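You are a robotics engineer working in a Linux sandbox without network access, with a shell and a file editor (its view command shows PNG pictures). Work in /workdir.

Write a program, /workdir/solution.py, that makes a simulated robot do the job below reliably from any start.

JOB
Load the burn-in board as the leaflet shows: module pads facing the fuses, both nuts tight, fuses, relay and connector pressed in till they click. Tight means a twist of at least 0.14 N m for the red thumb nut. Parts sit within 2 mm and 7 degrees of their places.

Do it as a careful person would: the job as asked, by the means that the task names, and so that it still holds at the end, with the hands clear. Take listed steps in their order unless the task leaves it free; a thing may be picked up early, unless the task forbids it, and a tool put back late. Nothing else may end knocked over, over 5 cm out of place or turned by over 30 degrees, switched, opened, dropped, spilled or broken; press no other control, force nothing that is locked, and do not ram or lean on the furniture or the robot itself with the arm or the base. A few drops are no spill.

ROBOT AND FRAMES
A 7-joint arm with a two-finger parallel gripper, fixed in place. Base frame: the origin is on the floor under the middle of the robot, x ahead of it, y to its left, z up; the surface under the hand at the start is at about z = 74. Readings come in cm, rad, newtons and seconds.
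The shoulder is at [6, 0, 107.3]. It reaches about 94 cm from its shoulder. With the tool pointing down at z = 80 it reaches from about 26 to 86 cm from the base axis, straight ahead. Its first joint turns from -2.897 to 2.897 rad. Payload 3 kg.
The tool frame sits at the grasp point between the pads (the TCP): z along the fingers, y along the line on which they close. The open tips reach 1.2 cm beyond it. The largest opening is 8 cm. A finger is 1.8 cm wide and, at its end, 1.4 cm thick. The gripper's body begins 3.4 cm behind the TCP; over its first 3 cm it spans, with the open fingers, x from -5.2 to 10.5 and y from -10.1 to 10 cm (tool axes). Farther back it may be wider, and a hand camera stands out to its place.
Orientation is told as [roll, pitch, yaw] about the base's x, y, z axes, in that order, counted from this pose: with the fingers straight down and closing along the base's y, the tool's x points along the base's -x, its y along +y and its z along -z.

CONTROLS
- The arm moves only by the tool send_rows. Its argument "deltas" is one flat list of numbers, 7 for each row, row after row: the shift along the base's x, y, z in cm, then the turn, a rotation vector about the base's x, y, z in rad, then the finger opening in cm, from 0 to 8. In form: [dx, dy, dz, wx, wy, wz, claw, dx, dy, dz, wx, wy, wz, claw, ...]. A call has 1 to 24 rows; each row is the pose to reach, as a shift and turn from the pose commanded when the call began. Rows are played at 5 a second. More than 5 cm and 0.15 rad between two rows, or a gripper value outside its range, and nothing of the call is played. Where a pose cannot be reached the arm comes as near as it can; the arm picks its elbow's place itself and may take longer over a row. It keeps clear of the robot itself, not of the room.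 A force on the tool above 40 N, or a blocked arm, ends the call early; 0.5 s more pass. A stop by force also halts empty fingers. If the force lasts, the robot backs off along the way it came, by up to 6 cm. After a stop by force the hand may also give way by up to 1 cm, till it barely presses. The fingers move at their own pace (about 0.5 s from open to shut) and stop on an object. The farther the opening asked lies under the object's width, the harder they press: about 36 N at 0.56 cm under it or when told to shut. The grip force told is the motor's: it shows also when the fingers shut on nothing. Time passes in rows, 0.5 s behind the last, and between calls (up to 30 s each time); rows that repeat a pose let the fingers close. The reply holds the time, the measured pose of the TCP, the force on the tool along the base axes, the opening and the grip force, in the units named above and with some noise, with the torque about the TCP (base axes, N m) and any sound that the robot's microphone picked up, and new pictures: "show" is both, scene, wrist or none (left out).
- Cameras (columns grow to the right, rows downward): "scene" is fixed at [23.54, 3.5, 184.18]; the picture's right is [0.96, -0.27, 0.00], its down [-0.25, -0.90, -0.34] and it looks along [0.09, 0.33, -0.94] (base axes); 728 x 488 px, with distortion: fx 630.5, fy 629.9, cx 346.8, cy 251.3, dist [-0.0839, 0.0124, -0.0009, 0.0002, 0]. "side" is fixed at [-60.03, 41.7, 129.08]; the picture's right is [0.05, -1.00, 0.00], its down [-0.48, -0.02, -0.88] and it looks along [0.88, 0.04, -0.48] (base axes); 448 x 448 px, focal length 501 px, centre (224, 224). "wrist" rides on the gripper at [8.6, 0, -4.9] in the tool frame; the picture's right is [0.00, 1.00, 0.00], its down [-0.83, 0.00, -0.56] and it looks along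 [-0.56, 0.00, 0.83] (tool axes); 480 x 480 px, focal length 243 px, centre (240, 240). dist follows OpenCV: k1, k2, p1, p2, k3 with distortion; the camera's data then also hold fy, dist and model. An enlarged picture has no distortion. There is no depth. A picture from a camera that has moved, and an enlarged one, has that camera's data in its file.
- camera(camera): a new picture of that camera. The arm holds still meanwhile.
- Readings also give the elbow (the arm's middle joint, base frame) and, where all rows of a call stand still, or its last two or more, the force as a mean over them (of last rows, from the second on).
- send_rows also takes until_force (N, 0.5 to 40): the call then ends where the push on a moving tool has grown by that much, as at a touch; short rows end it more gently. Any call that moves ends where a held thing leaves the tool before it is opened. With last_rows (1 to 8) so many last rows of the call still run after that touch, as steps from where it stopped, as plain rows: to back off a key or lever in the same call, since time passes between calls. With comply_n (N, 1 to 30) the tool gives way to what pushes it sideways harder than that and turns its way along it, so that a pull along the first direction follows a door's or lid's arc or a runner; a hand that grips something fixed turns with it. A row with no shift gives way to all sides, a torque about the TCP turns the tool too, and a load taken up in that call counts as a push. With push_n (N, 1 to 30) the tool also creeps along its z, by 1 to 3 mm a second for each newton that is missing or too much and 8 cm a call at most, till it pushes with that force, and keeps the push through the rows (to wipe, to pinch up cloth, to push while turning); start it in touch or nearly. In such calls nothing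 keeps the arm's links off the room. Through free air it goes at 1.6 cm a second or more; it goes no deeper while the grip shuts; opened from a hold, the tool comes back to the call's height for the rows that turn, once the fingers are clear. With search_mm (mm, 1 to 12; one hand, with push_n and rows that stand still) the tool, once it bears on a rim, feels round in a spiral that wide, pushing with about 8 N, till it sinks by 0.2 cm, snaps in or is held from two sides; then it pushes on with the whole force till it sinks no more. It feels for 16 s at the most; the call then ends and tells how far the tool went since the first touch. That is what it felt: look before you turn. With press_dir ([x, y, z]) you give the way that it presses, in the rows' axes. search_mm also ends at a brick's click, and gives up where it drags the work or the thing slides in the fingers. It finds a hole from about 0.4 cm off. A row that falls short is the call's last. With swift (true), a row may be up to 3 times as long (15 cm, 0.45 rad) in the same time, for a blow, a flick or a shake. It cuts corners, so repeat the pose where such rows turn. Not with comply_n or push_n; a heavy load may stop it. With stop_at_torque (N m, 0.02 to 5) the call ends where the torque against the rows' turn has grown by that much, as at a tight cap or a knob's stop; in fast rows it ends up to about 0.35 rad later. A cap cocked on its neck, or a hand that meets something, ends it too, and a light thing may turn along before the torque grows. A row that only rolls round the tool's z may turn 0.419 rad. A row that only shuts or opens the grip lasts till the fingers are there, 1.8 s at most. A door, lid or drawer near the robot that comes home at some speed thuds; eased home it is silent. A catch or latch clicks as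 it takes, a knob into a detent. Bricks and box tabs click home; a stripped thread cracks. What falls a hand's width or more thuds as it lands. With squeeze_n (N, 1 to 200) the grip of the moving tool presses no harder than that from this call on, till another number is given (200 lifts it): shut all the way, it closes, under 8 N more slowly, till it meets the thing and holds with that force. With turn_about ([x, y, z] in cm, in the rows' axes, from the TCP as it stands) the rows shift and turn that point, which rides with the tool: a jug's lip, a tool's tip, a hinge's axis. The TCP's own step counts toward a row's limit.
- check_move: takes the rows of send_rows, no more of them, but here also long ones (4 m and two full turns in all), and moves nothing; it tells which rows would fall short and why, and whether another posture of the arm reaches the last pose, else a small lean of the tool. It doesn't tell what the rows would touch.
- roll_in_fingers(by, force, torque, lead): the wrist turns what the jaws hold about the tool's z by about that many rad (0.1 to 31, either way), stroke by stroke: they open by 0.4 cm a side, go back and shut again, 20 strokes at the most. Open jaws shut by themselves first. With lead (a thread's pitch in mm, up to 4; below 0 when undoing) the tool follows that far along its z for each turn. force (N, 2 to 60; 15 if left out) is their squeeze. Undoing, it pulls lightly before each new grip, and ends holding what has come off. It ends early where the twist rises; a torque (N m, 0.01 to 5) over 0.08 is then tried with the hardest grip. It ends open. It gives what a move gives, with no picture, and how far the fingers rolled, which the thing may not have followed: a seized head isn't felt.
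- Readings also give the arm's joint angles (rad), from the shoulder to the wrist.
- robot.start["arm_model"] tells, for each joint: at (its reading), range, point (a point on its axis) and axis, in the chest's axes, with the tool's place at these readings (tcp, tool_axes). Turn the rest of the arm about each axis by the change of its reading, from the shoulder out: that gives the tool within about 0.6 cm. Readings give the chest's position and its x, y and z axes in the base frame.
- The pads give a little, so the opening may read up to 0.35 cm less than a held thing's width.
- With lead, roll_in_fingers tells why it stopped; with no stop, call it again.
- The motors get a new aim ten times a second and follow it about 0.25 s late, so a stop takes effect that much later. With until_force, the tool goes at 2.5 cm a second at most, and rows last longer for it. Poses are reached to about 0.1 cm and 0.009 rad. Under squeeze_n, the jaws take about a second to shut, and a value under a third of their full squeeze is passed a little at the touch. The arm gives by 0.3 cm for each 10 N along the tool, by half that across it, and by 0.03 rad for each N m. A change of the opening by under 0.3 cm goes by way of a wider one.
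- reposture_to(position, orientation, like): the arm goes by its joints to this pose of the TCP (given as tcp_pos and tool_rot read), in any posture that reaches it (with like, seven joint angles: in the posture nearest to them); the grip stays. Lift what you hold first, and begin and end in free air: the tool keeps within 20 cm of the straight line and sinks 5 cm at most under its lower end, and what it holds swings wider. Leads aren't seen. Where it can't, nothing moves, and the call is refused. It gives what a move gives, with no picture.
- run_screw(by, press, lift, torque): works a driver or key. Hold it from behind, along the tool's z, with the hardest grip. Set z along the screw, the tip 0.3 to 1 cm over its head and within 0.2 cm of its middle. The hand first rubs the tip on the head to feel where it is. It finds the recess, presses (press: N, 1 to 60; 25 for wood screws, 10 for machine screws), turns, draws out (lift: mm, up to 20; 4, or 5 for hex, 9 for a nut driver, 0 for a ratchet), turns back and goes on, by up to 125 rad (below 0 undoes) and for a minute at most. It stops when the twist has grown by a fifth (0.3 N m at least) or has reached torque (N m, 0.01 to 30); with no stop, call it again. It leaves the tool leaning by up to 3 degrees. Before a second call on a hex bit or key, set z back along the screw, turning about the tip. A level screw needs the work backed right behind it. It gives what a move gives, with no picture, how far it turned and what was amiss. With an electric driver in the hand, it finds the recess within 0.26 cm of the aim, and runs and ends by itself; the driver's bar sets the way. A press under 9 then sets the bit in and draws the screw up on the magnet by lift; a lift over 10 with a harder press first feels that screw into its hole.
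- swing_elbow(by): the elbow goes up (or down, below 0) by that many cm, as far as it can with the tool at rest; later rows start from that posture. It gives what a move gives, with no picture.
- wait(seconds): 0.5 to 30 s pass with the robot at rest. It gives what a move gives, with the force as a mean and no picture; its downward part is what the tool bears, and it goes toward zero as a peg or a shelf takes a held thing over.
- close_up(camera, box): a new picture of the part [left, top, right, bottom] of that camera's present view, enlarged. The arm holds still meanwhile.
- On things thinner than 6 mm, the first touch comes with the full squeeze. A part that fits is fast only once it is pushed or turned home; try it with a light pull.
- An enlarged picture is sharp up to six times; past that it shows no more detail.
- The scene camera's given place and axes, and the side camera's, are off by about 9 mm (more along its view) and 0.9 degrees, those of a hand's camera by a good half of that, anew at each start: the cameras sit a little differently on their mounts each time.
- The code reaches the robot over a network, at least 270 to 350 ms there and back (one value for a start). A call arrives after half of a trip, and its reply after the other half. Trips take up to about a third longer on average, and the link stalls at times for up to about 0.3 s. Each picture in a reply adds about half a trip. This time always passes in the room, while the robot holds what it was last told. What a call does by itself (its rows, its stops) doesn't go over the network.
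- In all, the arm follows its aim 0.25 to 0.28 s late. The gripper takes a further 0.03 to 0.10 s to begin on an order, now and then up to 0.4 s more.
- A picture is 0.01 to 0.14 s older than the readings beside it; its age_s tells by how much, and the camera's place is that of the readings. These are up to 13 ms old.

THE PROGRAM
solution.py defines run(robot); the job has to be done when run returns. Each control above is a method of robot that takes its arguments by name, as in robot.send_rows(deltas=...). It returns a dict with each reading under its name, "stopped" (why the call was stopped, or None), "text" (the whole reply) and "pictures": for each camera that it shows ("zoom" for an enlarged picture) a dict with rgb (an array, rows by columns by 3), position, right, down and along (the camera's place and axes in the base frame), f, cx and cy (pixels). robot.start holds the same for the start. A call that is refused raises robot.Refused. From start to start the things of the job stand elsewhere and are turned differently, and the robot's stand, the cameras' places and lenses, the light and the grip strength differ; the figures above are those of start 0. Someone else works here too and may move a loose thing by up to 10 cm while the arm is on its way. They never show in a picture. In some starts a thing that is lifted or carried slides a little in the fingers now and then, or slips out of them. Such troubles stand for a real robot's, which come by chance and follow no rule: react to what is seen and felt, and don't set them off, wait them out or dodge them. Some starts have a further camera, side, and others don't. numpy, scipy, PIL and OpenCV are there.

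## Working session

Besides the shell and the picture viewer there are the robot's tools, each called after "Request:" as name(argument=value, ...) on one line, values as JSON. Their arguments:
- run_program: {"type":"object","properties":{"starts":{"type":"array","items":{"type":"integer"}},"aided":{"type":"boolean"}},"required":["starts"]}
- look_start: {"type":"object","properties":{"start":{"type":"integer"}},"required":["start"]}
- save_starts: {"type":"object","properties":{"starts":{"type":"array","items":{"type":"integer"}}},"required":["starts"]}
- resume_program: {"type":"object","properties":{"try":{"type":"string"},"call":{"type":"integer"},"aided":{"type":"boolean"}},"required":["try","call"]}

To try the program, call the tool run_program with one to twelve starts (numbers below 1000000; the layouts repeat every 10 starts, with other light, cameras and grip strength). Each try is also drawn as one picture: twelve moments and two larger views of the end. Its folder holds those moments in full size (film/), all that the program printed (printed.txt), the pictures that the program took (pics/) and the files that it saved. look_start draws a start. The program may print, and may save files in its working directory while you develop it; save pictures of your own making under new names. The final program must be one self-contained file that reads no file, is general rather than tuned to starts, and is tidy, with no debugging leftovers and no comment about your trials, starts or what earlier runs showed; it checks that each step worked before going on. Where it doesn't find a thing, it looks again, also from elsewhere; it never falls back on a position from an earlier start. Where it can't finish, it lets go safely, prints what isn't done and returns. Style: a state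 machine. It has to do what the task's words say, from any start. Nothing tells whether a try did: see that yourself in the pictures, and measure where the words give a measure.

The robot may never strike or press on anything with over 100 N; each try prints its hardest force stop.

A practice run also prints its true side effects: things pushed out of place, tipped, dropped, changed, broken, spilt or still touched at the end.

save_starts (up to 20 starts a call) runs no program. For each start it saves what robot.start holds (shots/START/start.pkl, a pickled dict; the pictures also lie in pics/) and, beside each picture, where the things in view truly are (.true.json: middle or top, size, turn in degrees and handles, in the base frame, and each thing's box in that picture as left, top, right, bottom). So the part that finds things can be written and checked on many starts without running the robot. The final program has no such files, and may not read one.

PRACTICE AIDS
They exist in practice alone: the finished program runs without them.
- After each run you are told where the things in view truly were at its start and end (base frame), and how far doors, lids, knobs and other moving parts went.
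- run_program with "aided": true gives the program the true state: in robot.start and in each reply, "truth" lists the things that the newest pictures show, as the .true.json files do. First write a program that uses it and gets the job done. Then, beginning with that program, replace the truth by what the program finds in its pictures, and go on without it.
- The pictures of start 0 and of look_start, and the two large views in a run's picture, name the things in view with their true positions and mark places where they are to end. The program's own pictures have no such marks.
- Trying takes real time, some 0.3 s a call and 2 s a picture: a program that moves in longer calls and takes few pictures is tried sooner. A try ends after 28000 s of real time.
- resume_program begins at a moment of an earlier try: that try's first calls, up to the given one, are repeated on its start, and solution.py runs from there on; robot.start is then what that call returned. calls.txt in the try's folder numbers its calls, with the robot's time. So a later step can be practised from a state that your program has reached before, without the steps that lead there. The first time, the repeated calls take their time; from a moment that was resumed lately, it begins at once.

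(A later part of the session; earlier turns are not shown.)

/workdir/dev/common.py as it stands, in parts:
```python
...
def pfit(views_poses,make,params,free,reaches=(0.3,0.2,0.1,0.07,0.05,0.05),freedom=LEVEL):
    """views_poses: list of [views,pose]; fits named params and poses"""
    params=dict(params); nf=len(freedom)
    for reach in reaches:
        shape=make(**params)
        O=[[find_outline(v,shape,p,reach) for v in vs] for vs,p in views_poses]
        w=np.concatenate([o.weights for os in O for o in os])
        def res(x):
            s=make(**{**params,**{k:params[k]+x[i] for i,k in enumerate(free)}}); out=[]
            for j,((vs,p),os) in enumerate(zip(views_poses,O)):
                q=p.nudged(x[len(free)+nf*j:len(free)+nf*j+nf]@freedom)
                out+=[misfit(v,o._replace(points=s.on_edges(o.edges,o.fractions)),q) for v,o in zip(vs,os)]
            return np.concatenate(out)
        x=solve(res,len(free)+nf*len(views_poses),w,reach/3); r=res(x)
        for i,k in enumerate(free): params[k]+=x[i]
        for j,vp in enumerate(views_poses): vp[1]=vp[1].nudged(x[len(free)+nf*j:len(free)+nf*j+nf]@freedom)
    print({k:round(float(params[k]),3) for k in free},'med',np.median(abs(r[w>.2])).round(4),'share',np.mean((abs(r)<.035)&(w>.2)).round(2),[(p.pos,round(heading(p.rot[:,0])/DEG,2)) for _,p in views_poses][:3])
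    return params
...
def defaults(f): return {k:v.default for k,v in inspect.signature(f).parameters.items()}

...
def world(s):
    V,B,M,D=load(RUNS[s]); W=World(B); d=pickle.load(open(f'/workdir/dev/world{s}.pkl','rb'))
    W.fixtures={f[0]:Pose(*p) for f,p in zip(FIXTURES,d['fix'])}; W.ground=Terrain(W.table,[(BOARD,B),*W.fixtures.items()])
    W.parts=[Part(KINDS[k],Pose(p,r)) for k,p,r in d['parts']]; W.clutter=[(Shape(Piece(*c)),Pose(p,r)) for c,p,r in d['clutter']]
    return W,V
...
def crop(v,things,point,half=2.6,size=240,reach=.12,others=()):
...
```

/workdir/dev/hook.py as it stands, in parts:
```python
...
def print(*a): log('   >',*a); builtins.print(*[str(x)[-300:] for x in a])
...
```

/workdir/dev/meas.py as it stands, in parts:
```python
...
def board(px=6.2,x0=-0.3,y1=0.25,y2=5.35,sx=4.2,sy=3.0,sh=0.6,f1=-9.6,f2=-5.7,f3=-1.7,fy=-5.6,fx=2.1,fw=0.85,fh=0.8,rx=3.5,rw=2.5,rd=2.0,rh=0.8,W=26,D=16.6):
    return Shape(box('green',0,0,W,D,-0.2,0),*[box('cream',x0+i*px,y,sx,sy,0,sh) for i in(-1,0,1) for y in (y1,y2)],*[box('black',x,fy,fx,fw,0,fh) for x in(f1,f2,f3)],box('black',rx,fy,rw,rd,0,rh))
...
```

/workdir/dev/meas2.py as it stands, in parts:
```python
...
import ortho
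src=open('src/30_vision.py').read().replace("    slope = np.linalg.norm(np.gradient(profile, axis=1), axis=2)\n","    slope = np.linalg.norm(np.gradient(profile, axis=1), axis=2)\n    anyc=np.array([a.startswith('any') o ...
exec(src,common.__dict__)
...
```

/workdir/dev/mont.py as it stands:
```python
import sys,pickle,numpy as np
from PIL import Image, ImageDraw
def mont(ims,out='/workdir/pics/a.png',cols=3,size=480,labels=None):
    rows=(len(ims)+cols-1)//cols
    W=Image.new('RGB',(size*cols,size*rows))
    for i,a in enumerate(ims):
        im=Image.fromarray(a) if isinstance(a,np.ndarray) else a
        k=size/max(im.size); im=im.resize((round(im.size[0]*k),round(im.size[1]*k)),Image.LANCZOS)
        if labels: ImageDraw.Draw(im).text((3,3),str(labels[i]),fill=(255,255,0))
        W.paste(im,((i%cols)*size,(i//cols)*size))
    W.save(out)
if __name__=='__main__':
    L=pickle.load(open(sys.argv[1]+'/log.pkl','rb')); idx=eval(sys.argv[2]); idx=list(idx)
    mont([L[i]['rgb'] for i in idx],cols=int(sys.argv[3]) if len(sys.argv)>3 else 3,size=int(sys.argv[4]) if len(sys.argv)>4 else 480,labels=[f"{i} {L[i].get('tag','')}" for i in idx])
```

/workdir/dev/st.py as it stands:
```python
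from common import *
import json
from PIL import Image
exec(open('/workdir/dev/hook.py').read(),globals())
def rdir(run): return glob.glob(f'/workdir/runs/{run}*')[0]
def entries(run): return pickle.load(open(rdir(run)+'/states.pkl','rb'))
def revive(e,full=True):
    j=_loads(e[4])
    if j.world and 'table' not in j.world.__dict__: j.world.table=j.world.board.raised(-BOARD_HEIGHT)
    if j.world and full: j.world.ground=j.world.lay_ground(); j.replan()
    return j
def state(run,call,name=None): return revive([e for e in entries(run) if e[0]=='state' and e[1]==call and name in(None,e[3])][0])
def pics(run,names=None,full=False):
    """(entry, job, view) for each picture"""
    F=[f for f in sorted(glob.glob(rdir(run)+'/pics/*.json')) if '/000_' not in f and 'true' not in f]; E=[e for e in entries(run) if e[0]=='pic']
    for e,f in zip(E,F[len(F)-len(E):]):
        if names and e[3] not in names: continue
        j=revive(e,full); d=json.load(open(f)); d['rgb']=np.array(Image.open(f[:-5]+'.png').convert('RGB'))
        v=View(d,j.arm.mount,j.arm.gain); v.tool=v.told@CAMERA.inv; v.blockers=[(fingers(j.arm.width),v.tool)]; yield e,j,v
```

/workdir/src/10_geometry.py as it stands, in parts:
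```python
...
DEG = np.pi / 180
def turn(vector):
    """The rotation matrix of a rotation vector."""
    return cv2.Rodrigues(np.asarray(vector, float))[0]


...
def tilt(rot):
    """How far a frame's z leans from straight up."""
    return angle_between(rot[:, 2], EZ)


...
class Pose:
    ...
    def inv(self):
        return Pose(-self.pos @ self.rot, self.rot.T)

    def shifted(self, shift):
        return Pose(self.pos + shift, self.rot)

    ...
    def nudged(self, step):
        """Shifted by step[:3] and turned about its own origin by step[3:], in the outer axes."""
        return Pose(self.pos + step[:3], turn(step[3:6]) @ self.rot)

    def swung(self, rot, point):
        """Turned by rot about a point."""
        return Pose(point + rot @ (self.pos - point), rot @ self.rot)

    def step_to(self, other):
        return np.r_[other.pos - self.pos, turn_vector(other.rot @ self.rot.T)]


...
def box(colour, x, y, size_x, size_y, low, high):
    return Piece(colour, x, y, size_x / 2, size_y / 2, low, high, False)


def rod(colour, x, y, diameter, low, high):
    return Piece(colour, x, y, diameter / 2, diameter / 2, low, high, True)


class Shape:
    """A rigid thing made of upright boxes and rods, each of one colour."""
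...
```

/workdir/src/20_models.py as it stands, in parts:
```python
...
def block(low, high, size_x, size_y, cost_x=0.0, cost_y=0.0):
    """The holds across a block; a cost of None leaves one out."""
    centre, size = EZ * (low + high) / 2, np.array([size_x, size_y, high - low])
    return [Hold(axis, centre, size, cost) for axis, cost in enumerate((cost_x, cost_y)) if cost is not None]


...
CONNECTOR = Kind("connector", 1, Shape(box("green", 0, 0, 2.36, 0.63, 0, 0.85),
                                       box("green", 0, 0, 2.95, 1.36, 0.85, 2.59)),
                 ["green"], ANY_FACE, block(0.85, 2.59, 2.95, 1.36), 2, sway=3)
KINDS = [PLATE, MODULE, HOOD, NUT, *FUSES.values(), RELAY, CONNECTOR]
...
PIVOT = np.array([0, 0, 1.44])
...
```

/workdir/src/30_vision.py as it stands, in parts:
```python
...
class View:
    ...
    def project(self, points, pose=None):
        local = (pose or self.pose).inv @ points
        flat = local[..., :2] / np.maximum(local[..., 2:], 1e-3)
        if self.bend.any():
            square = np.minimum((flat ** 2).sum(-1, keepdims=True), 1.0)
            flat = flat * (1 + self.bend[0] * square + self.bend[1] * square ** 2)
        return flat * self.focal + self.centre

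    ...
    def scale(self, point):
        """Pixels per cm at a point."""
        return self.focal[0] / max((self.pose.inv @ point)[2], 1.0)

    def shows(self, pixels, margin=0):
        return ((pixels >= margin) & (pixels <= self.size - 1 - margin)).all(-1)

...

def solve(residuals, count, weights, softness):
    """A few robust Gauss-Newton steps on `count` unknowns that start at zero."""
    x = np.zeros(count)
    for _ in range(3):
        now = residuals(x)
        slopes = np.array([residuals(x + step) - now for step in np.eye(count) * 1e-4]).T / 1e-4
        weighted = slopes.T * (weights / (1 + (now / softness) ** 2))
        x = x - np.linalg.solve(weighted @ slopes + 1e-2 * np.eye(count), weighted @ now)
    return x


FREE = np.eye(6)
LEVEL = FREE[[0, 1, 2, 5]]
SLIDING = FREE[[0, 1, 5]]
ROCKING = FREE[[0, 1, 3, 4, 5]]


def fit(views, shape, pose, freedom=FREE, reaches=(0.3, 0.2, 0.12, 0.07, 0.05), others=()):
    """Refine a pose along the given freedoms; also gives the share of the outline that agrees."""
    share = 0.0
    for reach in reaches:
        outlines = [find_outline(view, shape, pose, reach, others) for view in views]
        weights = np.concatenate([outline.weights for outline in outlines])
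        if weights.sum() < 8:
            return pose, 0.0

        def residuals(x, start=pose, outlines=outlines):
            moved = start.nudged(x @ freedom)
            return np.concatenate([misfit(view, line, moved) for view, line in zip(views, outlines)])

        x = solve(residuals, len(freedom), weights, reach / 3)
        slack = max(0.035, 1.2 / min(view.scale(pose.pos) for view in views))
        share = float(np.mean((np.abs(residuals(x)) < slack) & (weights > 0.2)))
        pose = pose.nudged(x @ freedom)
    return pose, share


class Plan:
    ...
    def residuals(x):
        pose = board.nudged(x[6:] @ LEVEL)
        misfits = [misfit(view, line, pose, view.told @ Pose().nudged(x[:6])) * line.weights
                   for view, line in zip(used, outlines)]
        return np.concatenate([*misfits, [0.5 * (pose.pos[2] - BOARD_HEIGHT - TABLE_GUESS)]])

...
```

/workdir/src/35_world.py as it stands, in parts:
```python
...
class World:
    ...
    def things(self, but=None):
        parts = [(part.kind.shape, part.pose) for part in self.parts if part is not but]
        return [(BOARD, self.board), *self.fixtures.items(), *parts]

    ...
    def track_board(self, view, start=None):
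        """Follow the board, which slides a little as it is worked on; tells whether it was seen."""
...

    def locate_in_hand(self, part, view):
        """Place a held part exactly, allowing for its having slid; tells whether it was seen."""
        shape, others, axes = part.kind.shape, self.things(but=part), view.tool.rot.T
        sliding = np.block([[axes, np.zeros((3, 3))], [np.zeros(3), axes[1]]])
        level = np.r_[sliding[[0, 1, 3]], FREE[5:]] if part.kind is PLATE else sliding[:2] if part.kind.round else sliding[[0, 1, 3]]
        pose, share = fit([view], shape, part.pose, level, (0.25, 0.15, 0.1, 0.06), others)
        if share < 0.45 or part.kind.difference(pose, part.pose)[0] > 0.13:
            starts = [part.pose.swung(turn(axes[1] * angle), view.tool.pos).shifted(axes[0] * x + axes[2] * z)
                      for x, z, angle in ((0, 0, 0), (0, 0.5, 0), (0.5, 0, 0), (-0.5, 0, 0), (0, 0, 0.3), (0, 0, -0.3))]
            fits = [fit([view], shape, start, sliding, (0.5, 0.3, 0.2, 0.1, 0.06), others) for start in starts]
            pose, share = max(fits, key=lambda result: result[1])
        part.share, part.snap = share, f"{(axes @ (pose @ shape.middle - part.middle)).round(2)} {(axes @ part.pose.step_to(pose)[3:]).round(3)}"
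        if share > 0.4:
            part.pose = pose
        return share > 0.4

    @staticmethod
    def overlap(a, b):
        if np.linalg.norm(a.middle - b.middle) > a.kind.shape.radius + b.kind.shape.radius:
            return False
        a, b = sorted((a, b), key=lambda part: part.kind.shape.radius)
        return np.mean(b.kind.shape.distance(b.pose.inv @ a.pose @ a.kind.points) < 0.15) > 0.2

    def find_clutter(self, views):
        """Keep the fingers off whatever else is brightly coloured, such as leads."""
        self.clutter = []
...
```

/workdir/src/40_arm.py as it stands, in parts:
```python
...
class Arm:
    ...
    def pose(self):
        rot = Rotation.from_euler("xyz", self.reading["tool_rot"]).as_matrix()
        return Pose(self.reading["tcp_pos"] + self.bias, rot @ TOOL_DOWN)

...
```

```bash
cd /workdir/dev; cat > v3.py <<'E'
from st import *
def conn(d=.36,sp=.5,y=0.,top=2.59): return Shape(box("green", 0, 0, 2.36, 0.63, 0, 0.85),box("green", 0, 0, 2.95, 1.36, 0.85, 2.59),*[rod("metal",sp*k,y,d,top,top+.01) for k in range(-2,3)])
L=[(e,j,v) for e,j,v in pics('020',['inspect','carry','verify']) if 759<=e[1]<=781]
ins=[v for e,j,v in L if e[3]=='inspect']; P=L[2][1].part.pose
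print([(e[1],e[3]) for e,j,v in L])
vp=[[ins,P]]
pr=pfit(vp,conn,defaults(conn),['d','sp','top'],reaches=(.15,.1,.07,.05,.05),freedom=SLIDING); S=conn(**pr)
ims=[crop(v,[(S,vp[0][1])],vp[0][1]@S.middle,2.2,400) for v in ins]
e,j,v=L[2]; p0=v.tool@j.held; ax=v.tool.rot.T
for fr in (np.c_[ax,np.zeros((3,3))][:2],np.c_[ax,np.zeros((3,3))],np.r_[np.c_[ax,np.zeros((3,3))][:2],[np.r_[0,0,0,ax[1]]]]):
    q,sh=fit([v],S,p0,fr,(.25,.15,.1,.06),j.world.things(but=j.part)); st=p0.step_to(q); print('hand',ax@st[:3],ax@st[3:],sh)
ims.append(crop(v,[(S,q)],q@S.middle,2.2,400))
e,j,v=L[3]; W=j.world; W.track_board(v); seat=W.board@j.seat
for fr in (SLIDING,FREE[[0,2]],LEVEL):
    if len(fr)==2: fr=np.array([np.r_[W.board.rot[:,0],0,0,0],FREE[2]])
    q,sh=fit([v],S,seat,fr,others=W.things(but=j.part)); print('verify',seat.step_to(q)[:3]@W.board.rot,sh)
ims.append(crop(v,[(S,q)],q@S.middle,2.2,400))
cv2.imwrite('/workdir/pics/a.png',np.vstack([np.hstack(ims[:2]),np.hstack(ims[2:])])[...,::-1])
E
python3 v3.py
```

```text
[(759, 'verify'), (761, 'inspect'), (763, 'inspect'), (772, 'carry'), (781, 'verify')]
{'d': 0.301, 'sp': 0.502, 'top': 2.55} med 0.0095 share 0.8 [(array([ 47.275, -13.659,  74.533]), 88.29)]Traceback (most recent call last):
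  File "/workdir/dev/v3.py", line 9, in <module>
    e,j,v=L[2]; p0=v.tool@j.held; ax=v.tool.rot.T
                   ~~~~~~^~~~~~~
  File "/workdir/src/10_geometry.py", line 66, in __matmul__
    return np.asarray(other, float) @ self.rot.T + self.pos
           ~~~~~~~~~~~~~~~~~~~~~~~~~^~~~~~~~~~~~
ValueError: matmul: Input operand 0 does not have enough dimensions (has 0, gufunc core with signature (n?,k),(k,m?)->(n?,m?) requires 1)
```

View /workdir/pics/a.png

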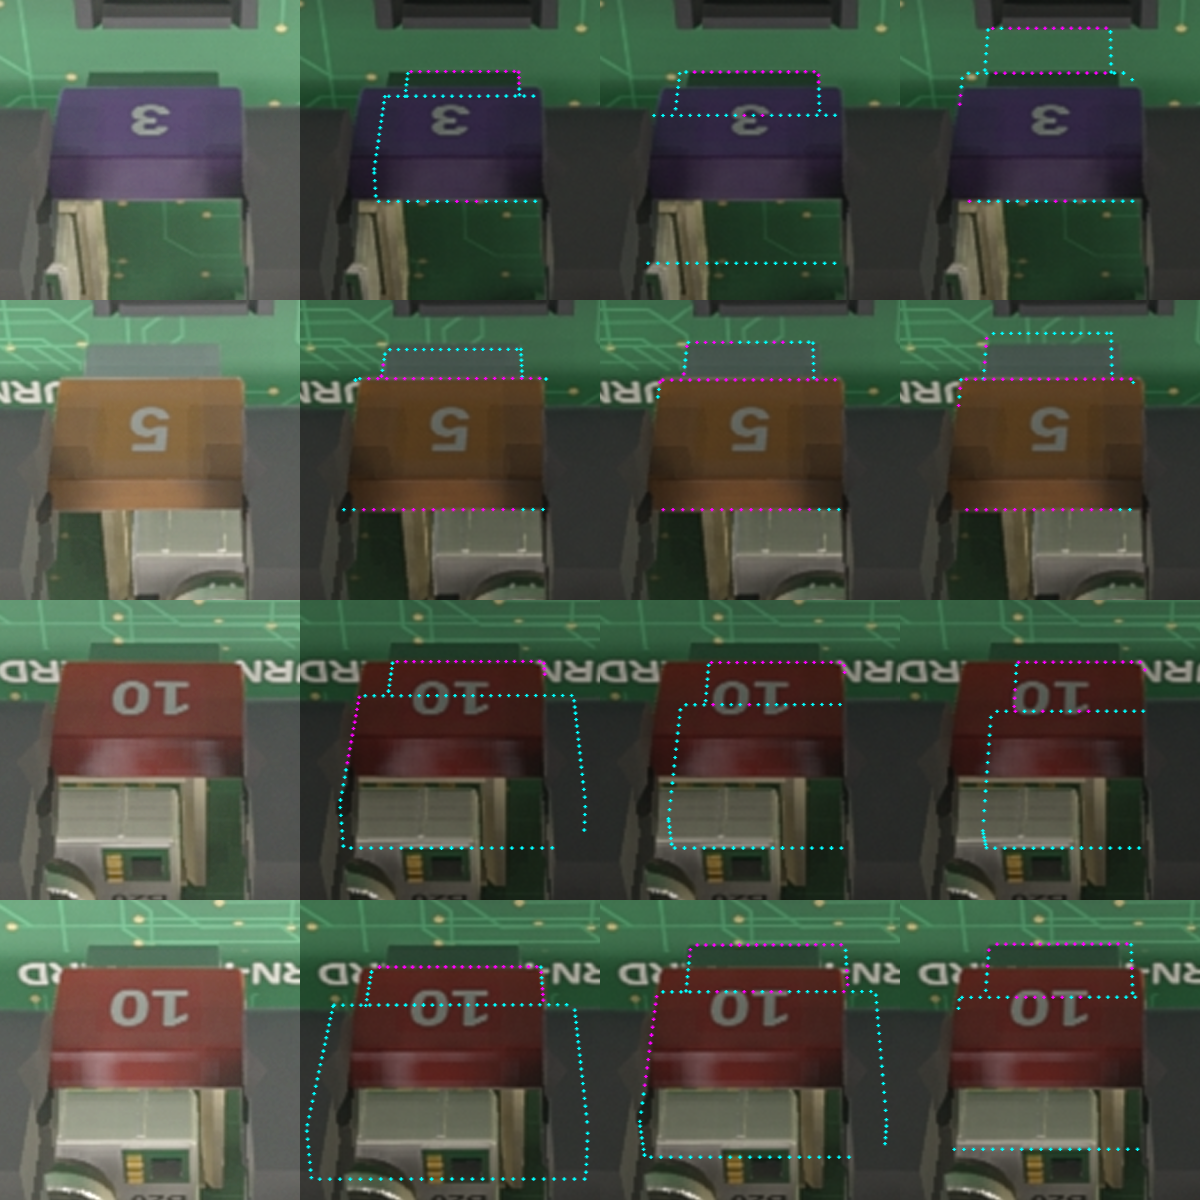

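```bash
cd /workdir/dev; sed -i 's/if 759<=e\[1\]/if 760<=e[1]/' v3.py; python3 v3.py && python3 -c "
import cv2; im=cv2.imread('/workdir/pics/a.png'); cv2.imwrite('/workdir/pics/a.png',cv2.resize(im,None,fx=.8,fy=.8))"
```

```text
[(761, 'inspect'), (763, 'inspect'), (772, 'carry'), (781, 'verify')]
{'d': 0.318, 'sp': 0.5, 'top': 2.556} med 0.0095 share 0.8 [(array([ 47.275, -13.659,  74.533]), 88.29)]
hand [-0.171  0.001  0.   ] [-0.  0.  0.] 0.8333333333333334
hand [ 0.081  0.001 -0.125] [-0.  0.  0.] 0.7272727272727273
hand [-0.061  0.001 -0.   ] [-0.     0.126  0.   ] 0.8181818181818182
verify [0. 0. 0.] 0.0
verify [0. 0. 0.] 0.0
verify [0. 0. 0.] 0.0
```

View /workdir/pics/a.png

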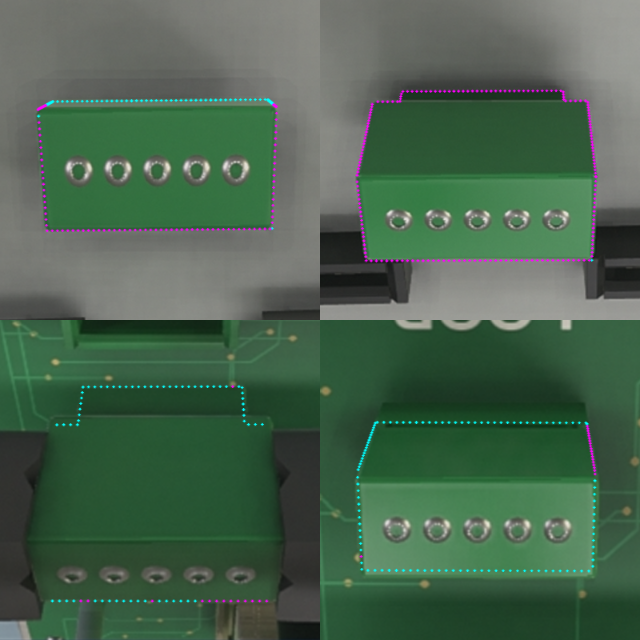

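```bash
cd /workdir/dev; sed -i "s/\['d','sp','top'\]/['d','sp']/; s/top=2.59/top=2.59/" v3.py; python3 v3.py && python3 -c "
import cv2; im=cv2.imread('/workdir/pics/a.png'); cv2.imwrite('/workdir/pics/a.png',cv2.resize(im,None,fx=.8,fy=.8))"
```

```text
[(761, 'inspect'), (763, 'inspect'), (772, 'carry'), (781, 'verify')]
{'d': 0.32, 'sp': 0.5} med 0.013 share 0.84 [(array([ 47.27 , -13.665,  74.533]), 88.25)]
hand [-0.205 -0.007  0.   ] [-0.  0.  0.] 0.8955223880597015
hand [ 0.047  0.005 -0.132] [-0.  0.  0.] 0.9264705882352942
hand [-0.156 -0.009  0.   ] [-0.    0.02  0.  ] 0.8333333333333334
verify [-0.003  0.1    0.   ] 0.9642857142857143
verify [-0.012 -0.     0.209] 0.9824561403508771
verify [-0.011 -0.002  0.219] 0.9824561403508771
```

View /workdir/pics/a.png

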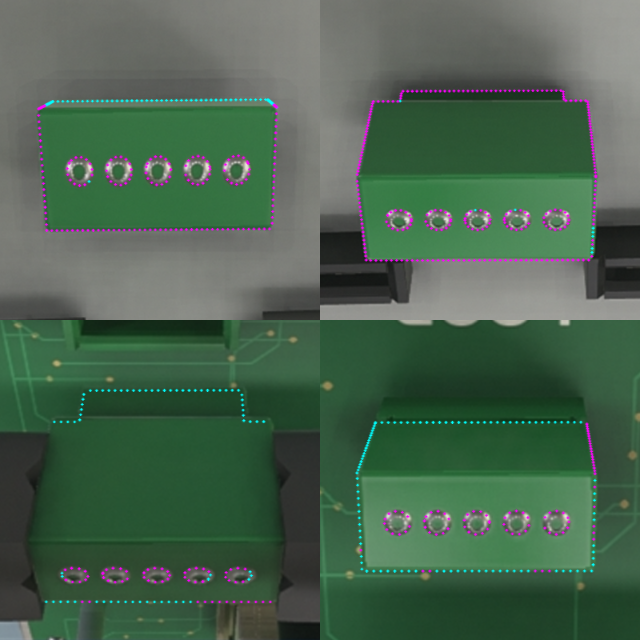

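```bash
cd /workdir/dev; cat > v4.py <<'E'
from st import *
def conn(d=.32,sp=.5,h=.03,top=2.59,sx=2.95,sy=1.36,low=.85): return Shape(box("green", 0, 0, 2.36, 0.63, 0, low),box("green", 0, 0, sx, sy, low, top),*[rod("metal",sp*k,0,d,top,top+max(h,.002)) for k in range(-2,3)])
L=[(e,j,v) for e,j,v in pics('020',['inspect','carry','verify']) if 760<=e[1]<=781]
ins=[v for e,j,v in L if e[3]=='inspect']; P=L[2][1].part.pose
print('foot',(L[2][1].world.board.inv@P).pos)
vp=[[ins,P]]
pr=pfit(vp,conn,defaults(conn),['d','sp','h','top','sx','sy','low'],reaches=(.15,.1,.07,.05,.05),freedom=LEVEL); S=conn(**pr)
print('foot',(L[2][1].world.board.inv@vp[0][1]).pos)
e,j,v=L[2]; p0=v.tool@j.held@P.inv@vp[0][1]; ax=v.tool.rot.T
for fr in (np.c_[ax,np.zeros((3,3))][:2],np.c_[ax,np.zeros((3,3))]):
    q,sh=fit([v],S,p0,fr,(.25,.15,.1,.06),j.world.things(but=j.part)); st=p0.step_to(q); print('hand',ax@st[:3],ax@st[3:],sh)
e,j,v=L[3]; W=j.world; W.track_board(v); seat=W.board@j.seat
for fr in (SLIDING,LEVEL):
    q,sh=fit([v],S,seat,fr,others=W.things(but=j.part)); print('verify',seat.step_to(q)[:3]@W.board.rot,sh)
E
python3 v4.py; cat t14.py
```

```text
foot [31.641 -4.878 -0.92 ]
{'d': 0.326, 'sp': 0.502, 'h': -0.023, 'top': 2.609, 'sx': 2.975, 'sy': 1.316, 'low': 0.842} med 0.01 share 0.9 [(array([ 47.301, -13.666,  74.476]), 88.14)]
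foot [31.645 -4.858 -0.977]
hand [-0.266 -0.006  0.   ] [-0.  0.  0.] 0.8484848484848485
hand [ 0.046  0.008 -0.164] [-0.  0.  0.] 0.9411764705882353
verify [-0.007  0.092  0.   ] 0.9464285714285714
verify [-0.009  0.045  0.103] 0.9824561403508771
from common import *
import time
class A: pass
for s in eval(sys.argv[1]):
    W,V=world(s); K=Kinematics(pickle.load(open(f'/workdir/shots/{s}/start.pkl','rb'))); out=[]; T=time.time()
    J=object.__new__(Job); J.world=W; J.done={}; J.arm=A(); J.arm.kinematics=K; J.arm.aim=Pose(rot=tool_rotation(heading(W.board.rot[:,1])))
    for slot in [s for s in STEPS if isinstance(s,Slot)]:
        c=W.loose(slot.kind); J.slot=slot
        if not c: J.done[slot.name]=Part(slot.kind,W.board@slot.pose); continue
        p=c[0]; k=p.kind; txt=''; t=time.time()
        for i in range(4):
            m=J.plan(p,True); direct=J.onward!=J.lay_down
            if m is None: txt+=f" NONE at {(W.board.inv@p.middle).round(1)} tilt {tilt(p.pose.rot)/DEG:.0f} d {K.distance(p.middle):.0f}"; break
            a,b=[angle_between((q@m.grasp).rot[:,2],-EZ)/DEG for q in (p.pose,m.target)]
            if not direct or m.cost>1.5: txt+=f" [{a:.0f}/{b:.0f} c{m.cost:.1f} a{m.hold.cover(m.grasp)*m.hold.area:.2f}"+(']' if direct else f" ->{tilt(m.target.rot)/DEG:.0f} {(W.board.inv@m.target.pos)[:2].round()}]")
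            if direct: break
            p.pose=m.target; r=min(k.rests,key=lambda r:min(angle_between(s_.rot.T@r[2],p.pose.rot[2]) for s_ in k.symmetries)); up=max((s_.rot.T@r[2] for s_ in k.symmetries),key=lambda u:u@p.pose.rot[2]); p.pose=k.swayed(p.pose,align(p.pose.rot@up,EZ))
        if txt: out.append(slot.name+txt+f" t{time.time()-t:.0f}")
        p.pose=W.board@slot.pose; W.install(p); J.done[slot.name]=p
    print('L',s,round(time.time()-T),' | '.join(out))
```

```bash
cd /workdir
cd dev; (timeout 560 python3 t14.py "[0,1,3,4]" > /tmp/a.txt 2>&1 &  timeout 560 python3 t14.py "[2,5,6,7,8,9]" > /tmp/b.txt 2>&1; wait); cat /tmp/a.txt /tmp/b.txt
```

```text
L 0 17 module 3 [12/12 c2.9 a0.16] t2 | purple fuse [0/0 c2.4 a0.57 ->90 [ 47. -14.]] t1 | orange fuse NONE at [14.2 12.6 -1.2] tilt 90 d 61 t7 | red fuse [0/90 c2.0 a0.39] t0
L 1 19 orange fuse [15/15 c1.2 a0.33 ->90 [ 47. -12.]] t2 | red fuse [18/18 c1.6 a0.32 ->90 [ 47. -12.]] t2 | connector [18/18 c0.8 a0.79 ->90 [ 47. -13.]] [51/36 c5.0 a0.77 ->3 [ 48. -12.]] t1
L 3 16 module 2 [6/6 c1.6 a0.53] t3 | hood 6 [39/31 c5.1 a0.53 ->160 [ 48. -12.]] t0 | orange fuse NONE at [16.5  0.  -0.7] tilt 90 d 49 t7 | red fuse [30/30 c5.8 a0.18 ->90 [ 48. -13.]] t1
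L 4 30 hood 6 [6/6 c1.4 a0.74 ->90 [47. -6.]] [36/34 c5.0 a0.53 ->20 [48. -6.]] t5 | purple fuse [0/0 c1.5 a0.52 ->90 [47. -6.]] t1 | orange fuse [30/30 c5.9 a0.09 ->90 [47. -6.]] t2 | connector [24/24 c4.0 a2.30 ->0 [47. -6.]] t3
L 2 15 purple fuse NONE at [ 26.2 -12.8  -0.7] tilt 90 d 39 t9 | orange fuse [0/0 c2.4 a0.57 ->90 [ 48. -14.]] t1 | red fuse [6/6 c0.8 a0.44 ->90 [ 47. -14.]] t1
L 5 41 module 1 NONE at [-26.5  16.7  -0.1] tilt 0 d 87 t14 | module 2 [9/9 c4.0 a1.52 ->0 [  2. -14.]] t4 | module 4 [23/1 c0.6 a1.40 ->95 [ -8. -17.]] [50/30 c5.0 a1.19 ->15 [ -8. -16.]] t3 | module 5 [15/1 c1.1 a0.85 ->95 [ -8. -17.]] [44/31 c5.6 a0.76 ->20 [ -8. -16.]] t1 | hood 5 NONE at [19.6  3.6 -0.1] tilt 86 d 62 t13 | red fuse [3/3 c3.8 a0.40 ->90 [ -6. -15.]] t1
L 6 14 red fuse [15/15 c4.3 a0.11 ->90 [-10. -15.]] t3
L 7 8 purple fuse [3/3 c3.9 a0.14 ->90 [48. -8.]] t2 | red fuse [0/0 c0.4 a0.52 ->90 [48. -8.]] t0
L 8 8 module 2 [0/0 c2.4 a0.19] t1 | red fuse [0/0 c1.9 a0.39 ->90 [-39. -17.]] t1
L 9 13 purple fuse [21/21 c2.5 a0.22 ->90 [48. -1.]] t2 | orange fuse [15/15 c1.2 a0.33 ->90 [48. -1.]] t1
```

```bash
cd /workdir/dev; cat > v5.py <<'E'
from common import *
C=[(0,(14.2,12.6)),(3,(16.5,0)),(2,(26.2,-12.8)),(5,(-26.5,16.7)),(5,(19.6,3.6)),(1,'relay'),(1,'connector'),(4,'connector'),(4,'orange fuse'),(3,'red fuse'),(5,'relay'),(6,'red fuse')]
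ims=[]; cache={}
for s,c in C:
    if s not in cache: cache[s]=world(s)
    W,V=cache[s]
    p=[q for q in W.parts if q.kind.name==c] if isinstance(c,str) else [min(W.parts,key=lambda q:np.linalg.norm((W.board.inv@q.middle)[:2]-c))]
    if not p: print(s,c,'missing'); continue
    p=p[0]; vs=[v for v in V if v.shows(v.project(p.middle),25)]; v=max(vs,key=lambda v:v.scale(p.middle)*(1 if v.tag!='cal' else .5))
    im=crop(v,[(p.kind.shape,p.pose)],p.middle,5.5,300); b=W.board.inv@p.middle
    cv2.putText(im,f'L{s} {p.kind.name} {b[0]:.1f},{b[1]:.1f},{b[2]:.1f} t{tilt(p.pose.rot)/DEG:.0f}',(3,14),0,.45,(255,255,0)); ims.append(im)
while len(ims)%4: ims.append(ims[0]*0)
cv2.imwrite('/workdir/pics/a.png',np.vstack([np.hstack(ims[i:i+4]) for i in range(0,len(ims),4)])[...,::-1])
E
python3 v5.py; cd ..; grep -n -B4 "fell short" runs/020*/log.txt | cut -c1-200
```

```text
928-== choose @593 orange fuse w1853
929-== inspect @593 orange fuse w1853
930-   594 t1201 r20 [-3.22, 3.76, 3.57] yaw -1.8  -> [-13.24, -10.5, 4.2] F [-1.0, 0.3, 1.0] w 7.98  
931-   595 t1204 r9 [-1.29, 1.5, 1.43] yaw -0.8  -> [-14.49, -9.05, 5.72] F [0.1, -1.2, 1.0] w 7.98  
932:   SETBACK the arm fell short
933-   part [-10.0, -14.34, 0.33] tilt 136.3 share 0.6 [ 0.89  0.17 -0.76] [ 0.    -1.637 -0.   ]
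934:   > orange fuse: the arm fell short
```

View /workdir/pics/a.png

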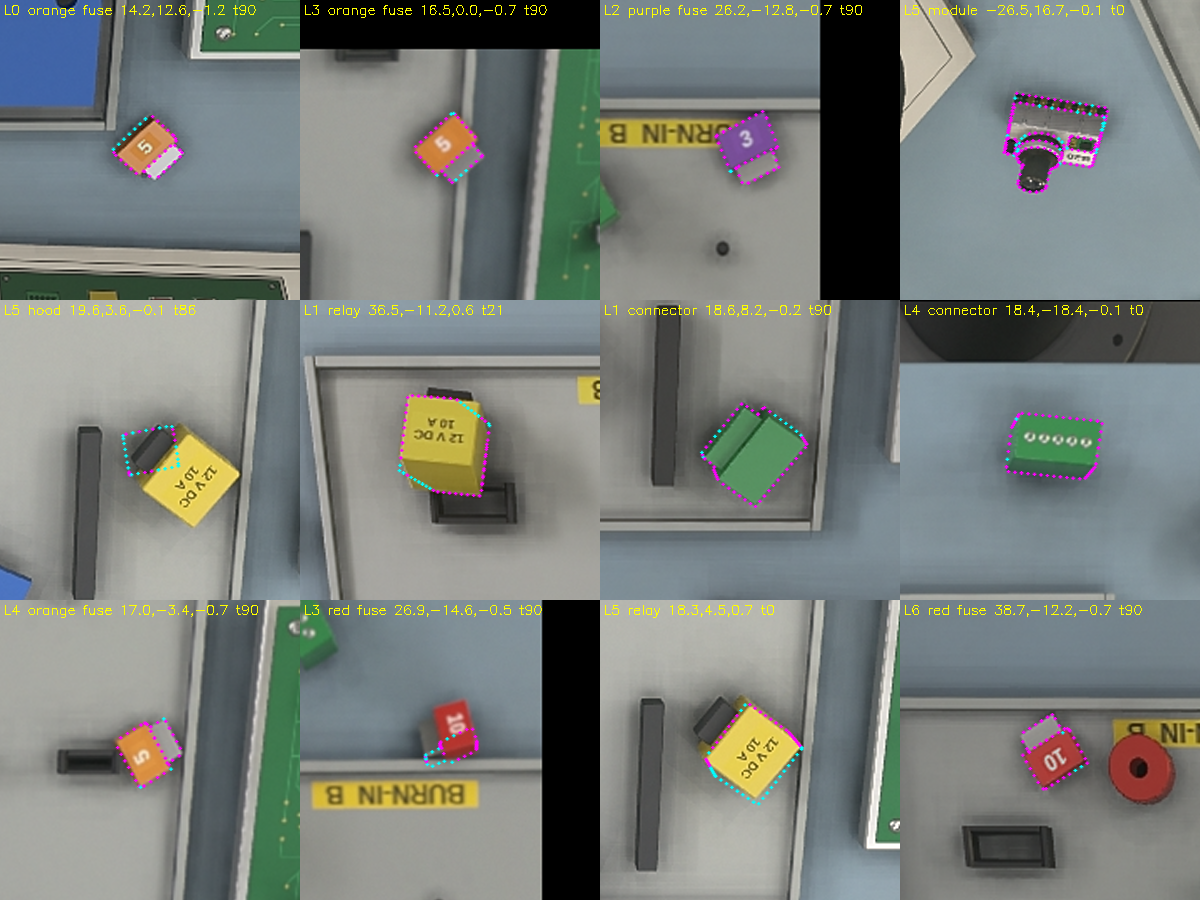

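```bash
cd /workdir
cp -r src dev/src_0500; python3 - <<'E'
import re
def sub(f,a,b,n=1):
    s=open(f).read(); assert s.count(a)>=1,(f,a); open(f,'w').write(s.replace(a,b,n))
V='src/30_vision.py'
sub(V,'''def solve(residuals, count, weights, softness):
    """A few robust Gauss-Newton steps on `count` unknowns that start at zero."""
    x = np.zeros(count)
    for _ in range(3):
        now = residuals(x)
        slopes = np.array([residuals(x + step) - now for step in np.eye(count) * 1e-4]).T / 1e-4
        weighted = slopes.T * (weights / (1 + (now / softness) ** 2))
        x = x - np.linalg.solve(weighted @ slopes + 1e-2 * np.eye(count), weighted @ now)
    return x
''','''def solve(residuals, weights, softness, home, springs):
    """A few robust Gauss-Newton steps on unknowns that start at zero and are drawn to `home` by springs."""
    x = np.zeros(len(home))
    for _ in range(3):
        now = residuals(x)
        slopes = np.array([residuals(x + step) - now for step in np.eye(len(x)) * 1e-4]).T / 1e-4
        weighted = slopes.T * (weights / (1 + (now / softness) ** 2))
        x = x - np.linalg.solve(weighted @ slopes + np.diag(springs + 1e-2), weighted @ now + springs * (x - home))
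    return x
''')
sub(V,'''ROCKING = FREE[[0, 1, 3, 4, 5]]
''','''ROCKING = FREE[[0, 1, 3, 4, 5]]
OUTLINE_ERROR = 0.008  # how well a whole outline is placed, in the mean
''')
sub(V,'''def fit(views, shape, pose, freedom=FREE, reaches=(0.3, 0.2, 0.12, 0.07, 0.05), others=()):
    """Refine a pose along the given freedoms; also gives the share of the outline that agrees."""
    share = 0.0
''','''def fit(views, shape, pose, freedom=FREE, reaches=(0.3, 0.2, 0.12, 0.07, 0.05), others=(), spread=np.inf):
    """Refine a pose along the given freedoms; also gives the share of the outline that agrees.

    `spread` tells how far off the pose is likely to be along each; it settles what the views leave open.
    """
    share, home = 0.0, np.zeros(len(freedom))
    springs = (OUTLINE_ERROR / (home + spread)) ** 2
''')
sub(V,'''        x = solve(residuals, len(freedom), weights, reach / 3)
''','''        x = solve(residuals, weights, reach / 3, home, springs * weights.sum())
''')
sub(V,'''        pose = pose.nudged(x @ freedom)
    return pose, share
''','''        pose, home = pose.nudged(x @ freedom), home - x
    return pose, share
''')
sub('dev/common.py','x=solve(res,len(free)+nf*len(views_poses),w,reach/3)','z=np.zeros(len(free)+nf*len(views_poses)); x=solve(res,w,reach/3,z,z)')
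W='src/35_world.py'
s=open(W).read(); a=s.index('    def locate_in_hand'); b=s.index('    @staticmethod\n    def overlap')
s=s[:a]+'''    def locate_in_hand(self, part, view, guesses, spread):
        """Place a held part exactly, from the first guess that fits or else the best; tells whether it was seen.

        `spread` is how far off a guess may be along the tool's axes and about them.
        """
        shape, others, axes = part.kind.shape, self.things(but=part), view.tool.rot.T
        fits = []
        for guess in guesses:
            shifts = np.c_[axes, np.zeros((3, 3))]
            turns = np.c_[np.cross(axes, guess.pos - guess @ shape.middle), axes]
            pose, share = fit([view], shape, guess, np.r_[shifts, turns], (0.25, 0.15, 0.1, 0.06), others, spread)
            off = np.r_[axes @ (pose @ shape.middle - guess @ shape.middle), axes @ guess.step_to(pose)[3:]]
            strain = np.sum((off / spread) ** 2)
            fits.append((share - 0.02 * strain, share, pose))
            if share > 0.5 + 0.5 * part.kind.contrast * (len(guesses) > 3) and strain < 4:
                break
        merit, share, pose = max(fits, key=lambda result: result[0])
        part.share, part.snap = share, f"{len(fits)} {merit:.2f} {(axes @ (pose @ shape.middle - part.middle)).round(2)} {(axes @ part.pose.step_to(pose)[3:]).round(3)}"
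        if merit > 0.3:
            part.pose = pose
        return merit > 0.3

'''+s[b:]
open(W,'w').write(s)
M='src/20_models.py'
sub(M,'''                                       box("green", 0, 0, 2.95, 1.36, 0.85, 2.59)),''','''                                       box("green", 0, 0, 2.96, 1.33, 0.85, 2.6),
                                       *[rod("metal", x, 0, 0.32, 2.6, 2.601) for x in (-1, -0.5, 0, 0.5, 1)]),''')
sub(M,'block(0.85, 2.59, 2.95, 1.36)','block(0.85, 2.6, 2.96, 1.33)')
E
cd dev; cat > v6.py <<'E'
from st import *
SP=np.array([.08,.08,.06,.005,.025,.005]); SW=np.array([.2,.06,.2,.005,.15,.005])
for run in ('018','020'):
  for e,j,v in pics(run,['carry','lay_down']):
    if j.held is None: continue
    p=j.part; P=v.tool@j.held; ax=v.tool.rot.T; p.pose=P
    if 'fuse' in p.kind.name and e[3]=='carry':
        Q=P.shifted(.3*(ax[0]+ax[2])); G=[Q.swung(turn(-ax[1]*t*DEG),Q@PIVOT) for t in (15,0,30,-15)]; ok=j.world.locate_in_hand(p,v,G,SW)
    else: ok=j.world.locate_in_hand(p,v,[P.shifted(ax[2]*s) for s in (0,.3,.6)],SP)
    print(run,e[1],e[3],p.kind.name,ok,round(p.share,2),p.snap, (v.tool.inv@p.pose@PIVOT).round(2) if 'fuse' in p.kind.name else '')
E
python3 v6.py
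```

```text
018 46 carry module True 0.56 1 0.55 [-0.02 -0.04 -0.01] [ 0.     0.006 -0.   ] 
018 68 carry module True 0.73 2 0.73 [-0.03 -0.02  0.3 ] [ 0.     0.005 -0.   ] 
018 92 carry module True 0.6 1 0.59 [-0.04 -0.04 -0.02] [ 0.     0.001 -0.   ] 
018 115 carry module True 0.66 1 0.65 [ 0.05 -0.03  0.03] [-0.     0.006  0.   ] 
018 137 carry module True 0.76 1 0.75 [ 0.04 -0.03  0.03] [ 0.     0.005 -0.   ] 
018 160 carry module True 0.72 1 0.71 [ 0.02 -0.03  0.03] [0.    0.011 0.   ] 
018 182 carry hood True 0.97 1 0.96 [ 0.   -0.03  0.03] [ 0.    -0.001  0.   ] 
018 205 carry hood True 1.0 1 0.99 [-0.03 -0.03  0.03] [ 0.     0.002 -0.   ] 
018 228 carry hood True 1.0 1 0.99 [-0.04 -0.03  0.01] [ 0.     0.001 -0.   ] 
018 246 carry hood True 0.95 1 0.95 [-0.02 -0.03 -0.01] [-0.     0.001 -0.   ] 
018 269 carry hood True 0.92 1 0.91 [-0.01 -0.03  0.02] [ 0. -0.  0.] 
020 48 carry module True 0.66 1 0.66 [0.01 0.   0.01] [ 0.  0. -0.] 
020 71 carry module True 0.69 1 0.69 [0.   0.01 0.02] [-0.001 -0.003  0.001] 
020 92 carry module True 0.68 1 0.68 [ 0.    0.01 -0.01] [-0.     0.002 -0.   ] 
020 114 carry module True 0.67 1 0.67 [0.01 0.01 0.02] [-0.    -0.001 -0.   ] 
020 137 carry module True 0.7 1 0.70 [-0.02  0.01  0.01] [-0.     0.004  0.   ] 
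020 158 carry module True 0.72 1 0.71 [-0.02  0.01  0.01] [ 0.     0.001 -0.   ] 
020 180 carry hood True 0.79 1 0.72 [-0.06  0.01 -0.1 ] [-0.    -0.004  0.   ] 
020 201 carry hood True 1.0 1 0.99 [-0.03  0.01  0.02] [-0.     0.001  0.   ] 
020 221 carry hood True 0.97 1 0.90 [-0.07  0.01 -0.1 ] [ 0.    -0.004 -0.   ] 
020 240 carry hood True 0.97 1 0.97 [-0.01  0.01  0.03] [-0.     0.002  0.   ] 
020 259 carry hood True 0.97 1 0.97 [0.01 0.01 0.02] [-0. -0.  0.] 
020 280 carry hood True 0.67 1 0.66 [-0.    0.01  0.03] [-0.     0.004  0.   ] 
020 299 carry plate True 0.62 1 0.60 [0.01 0.06 0.01] [-0.003 -0.002  0.001] 
020 319 carry nut True 0.96 1 0.96 [-0.01  0.01 -0.02] [ 0.    -0.003  0.   ] 
020 361 carry nut True 0.99 1 0.99 [-0.01  0.02  0.02] [-0.     0.001  0.   ] 
020 527 lay_down purple fuse False 0.23 3 0.20 [-0.06  0.    0.55] [ 0.001 -0.005 -0.001] [-0.11 -0.    1.14]
020 564 carry purple fuse True 0.94 1 0.92 [0.11 0.   0.22] [ 0.    -0.394 -0.   ] [-0.07  0.02  1.18]
020 590 lay_down orange fuse True 0.97 1 0.95 [-0.01 -0.   -0.04] [-0.    -0.021  0.   ] [-0.71 -0.    0.95]
020 631 carry orange fuse True 0.94 1 0.92 [ 0.17 -0.    0.28] [ 0.    -0.106 -0.   ] [-0.14  0.01  1.18]
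020 655 lay_down red fuse True 0.74 1 0.67 [-0.09  0.01 -0.09] [ 0.    -0.006 -0.   ] [-0.74  0.01  1.13]
020 685 carry red fuse True 0.96 4 0.85 [0.26 0.01 0.42] [-0.    -0.324  0.   ] [-0.04  0.02  1.35]
020 722 carry red fuse True 0.93 1 0.92 [ 0.23 -0.    0.37] [-0.    -0.275  0.   ] [-0.    0.01  1.33]
020 747 carry relay True 0.94 1 0.93 [ 0.04  0.02 -0.02] [ 0.001 -0.004 -0.   ] 
020 772 carry connector True 0.91 1 0.88 [-0.05 -0.   -0.07] [ 0.     0.006 -0.   ] 
```

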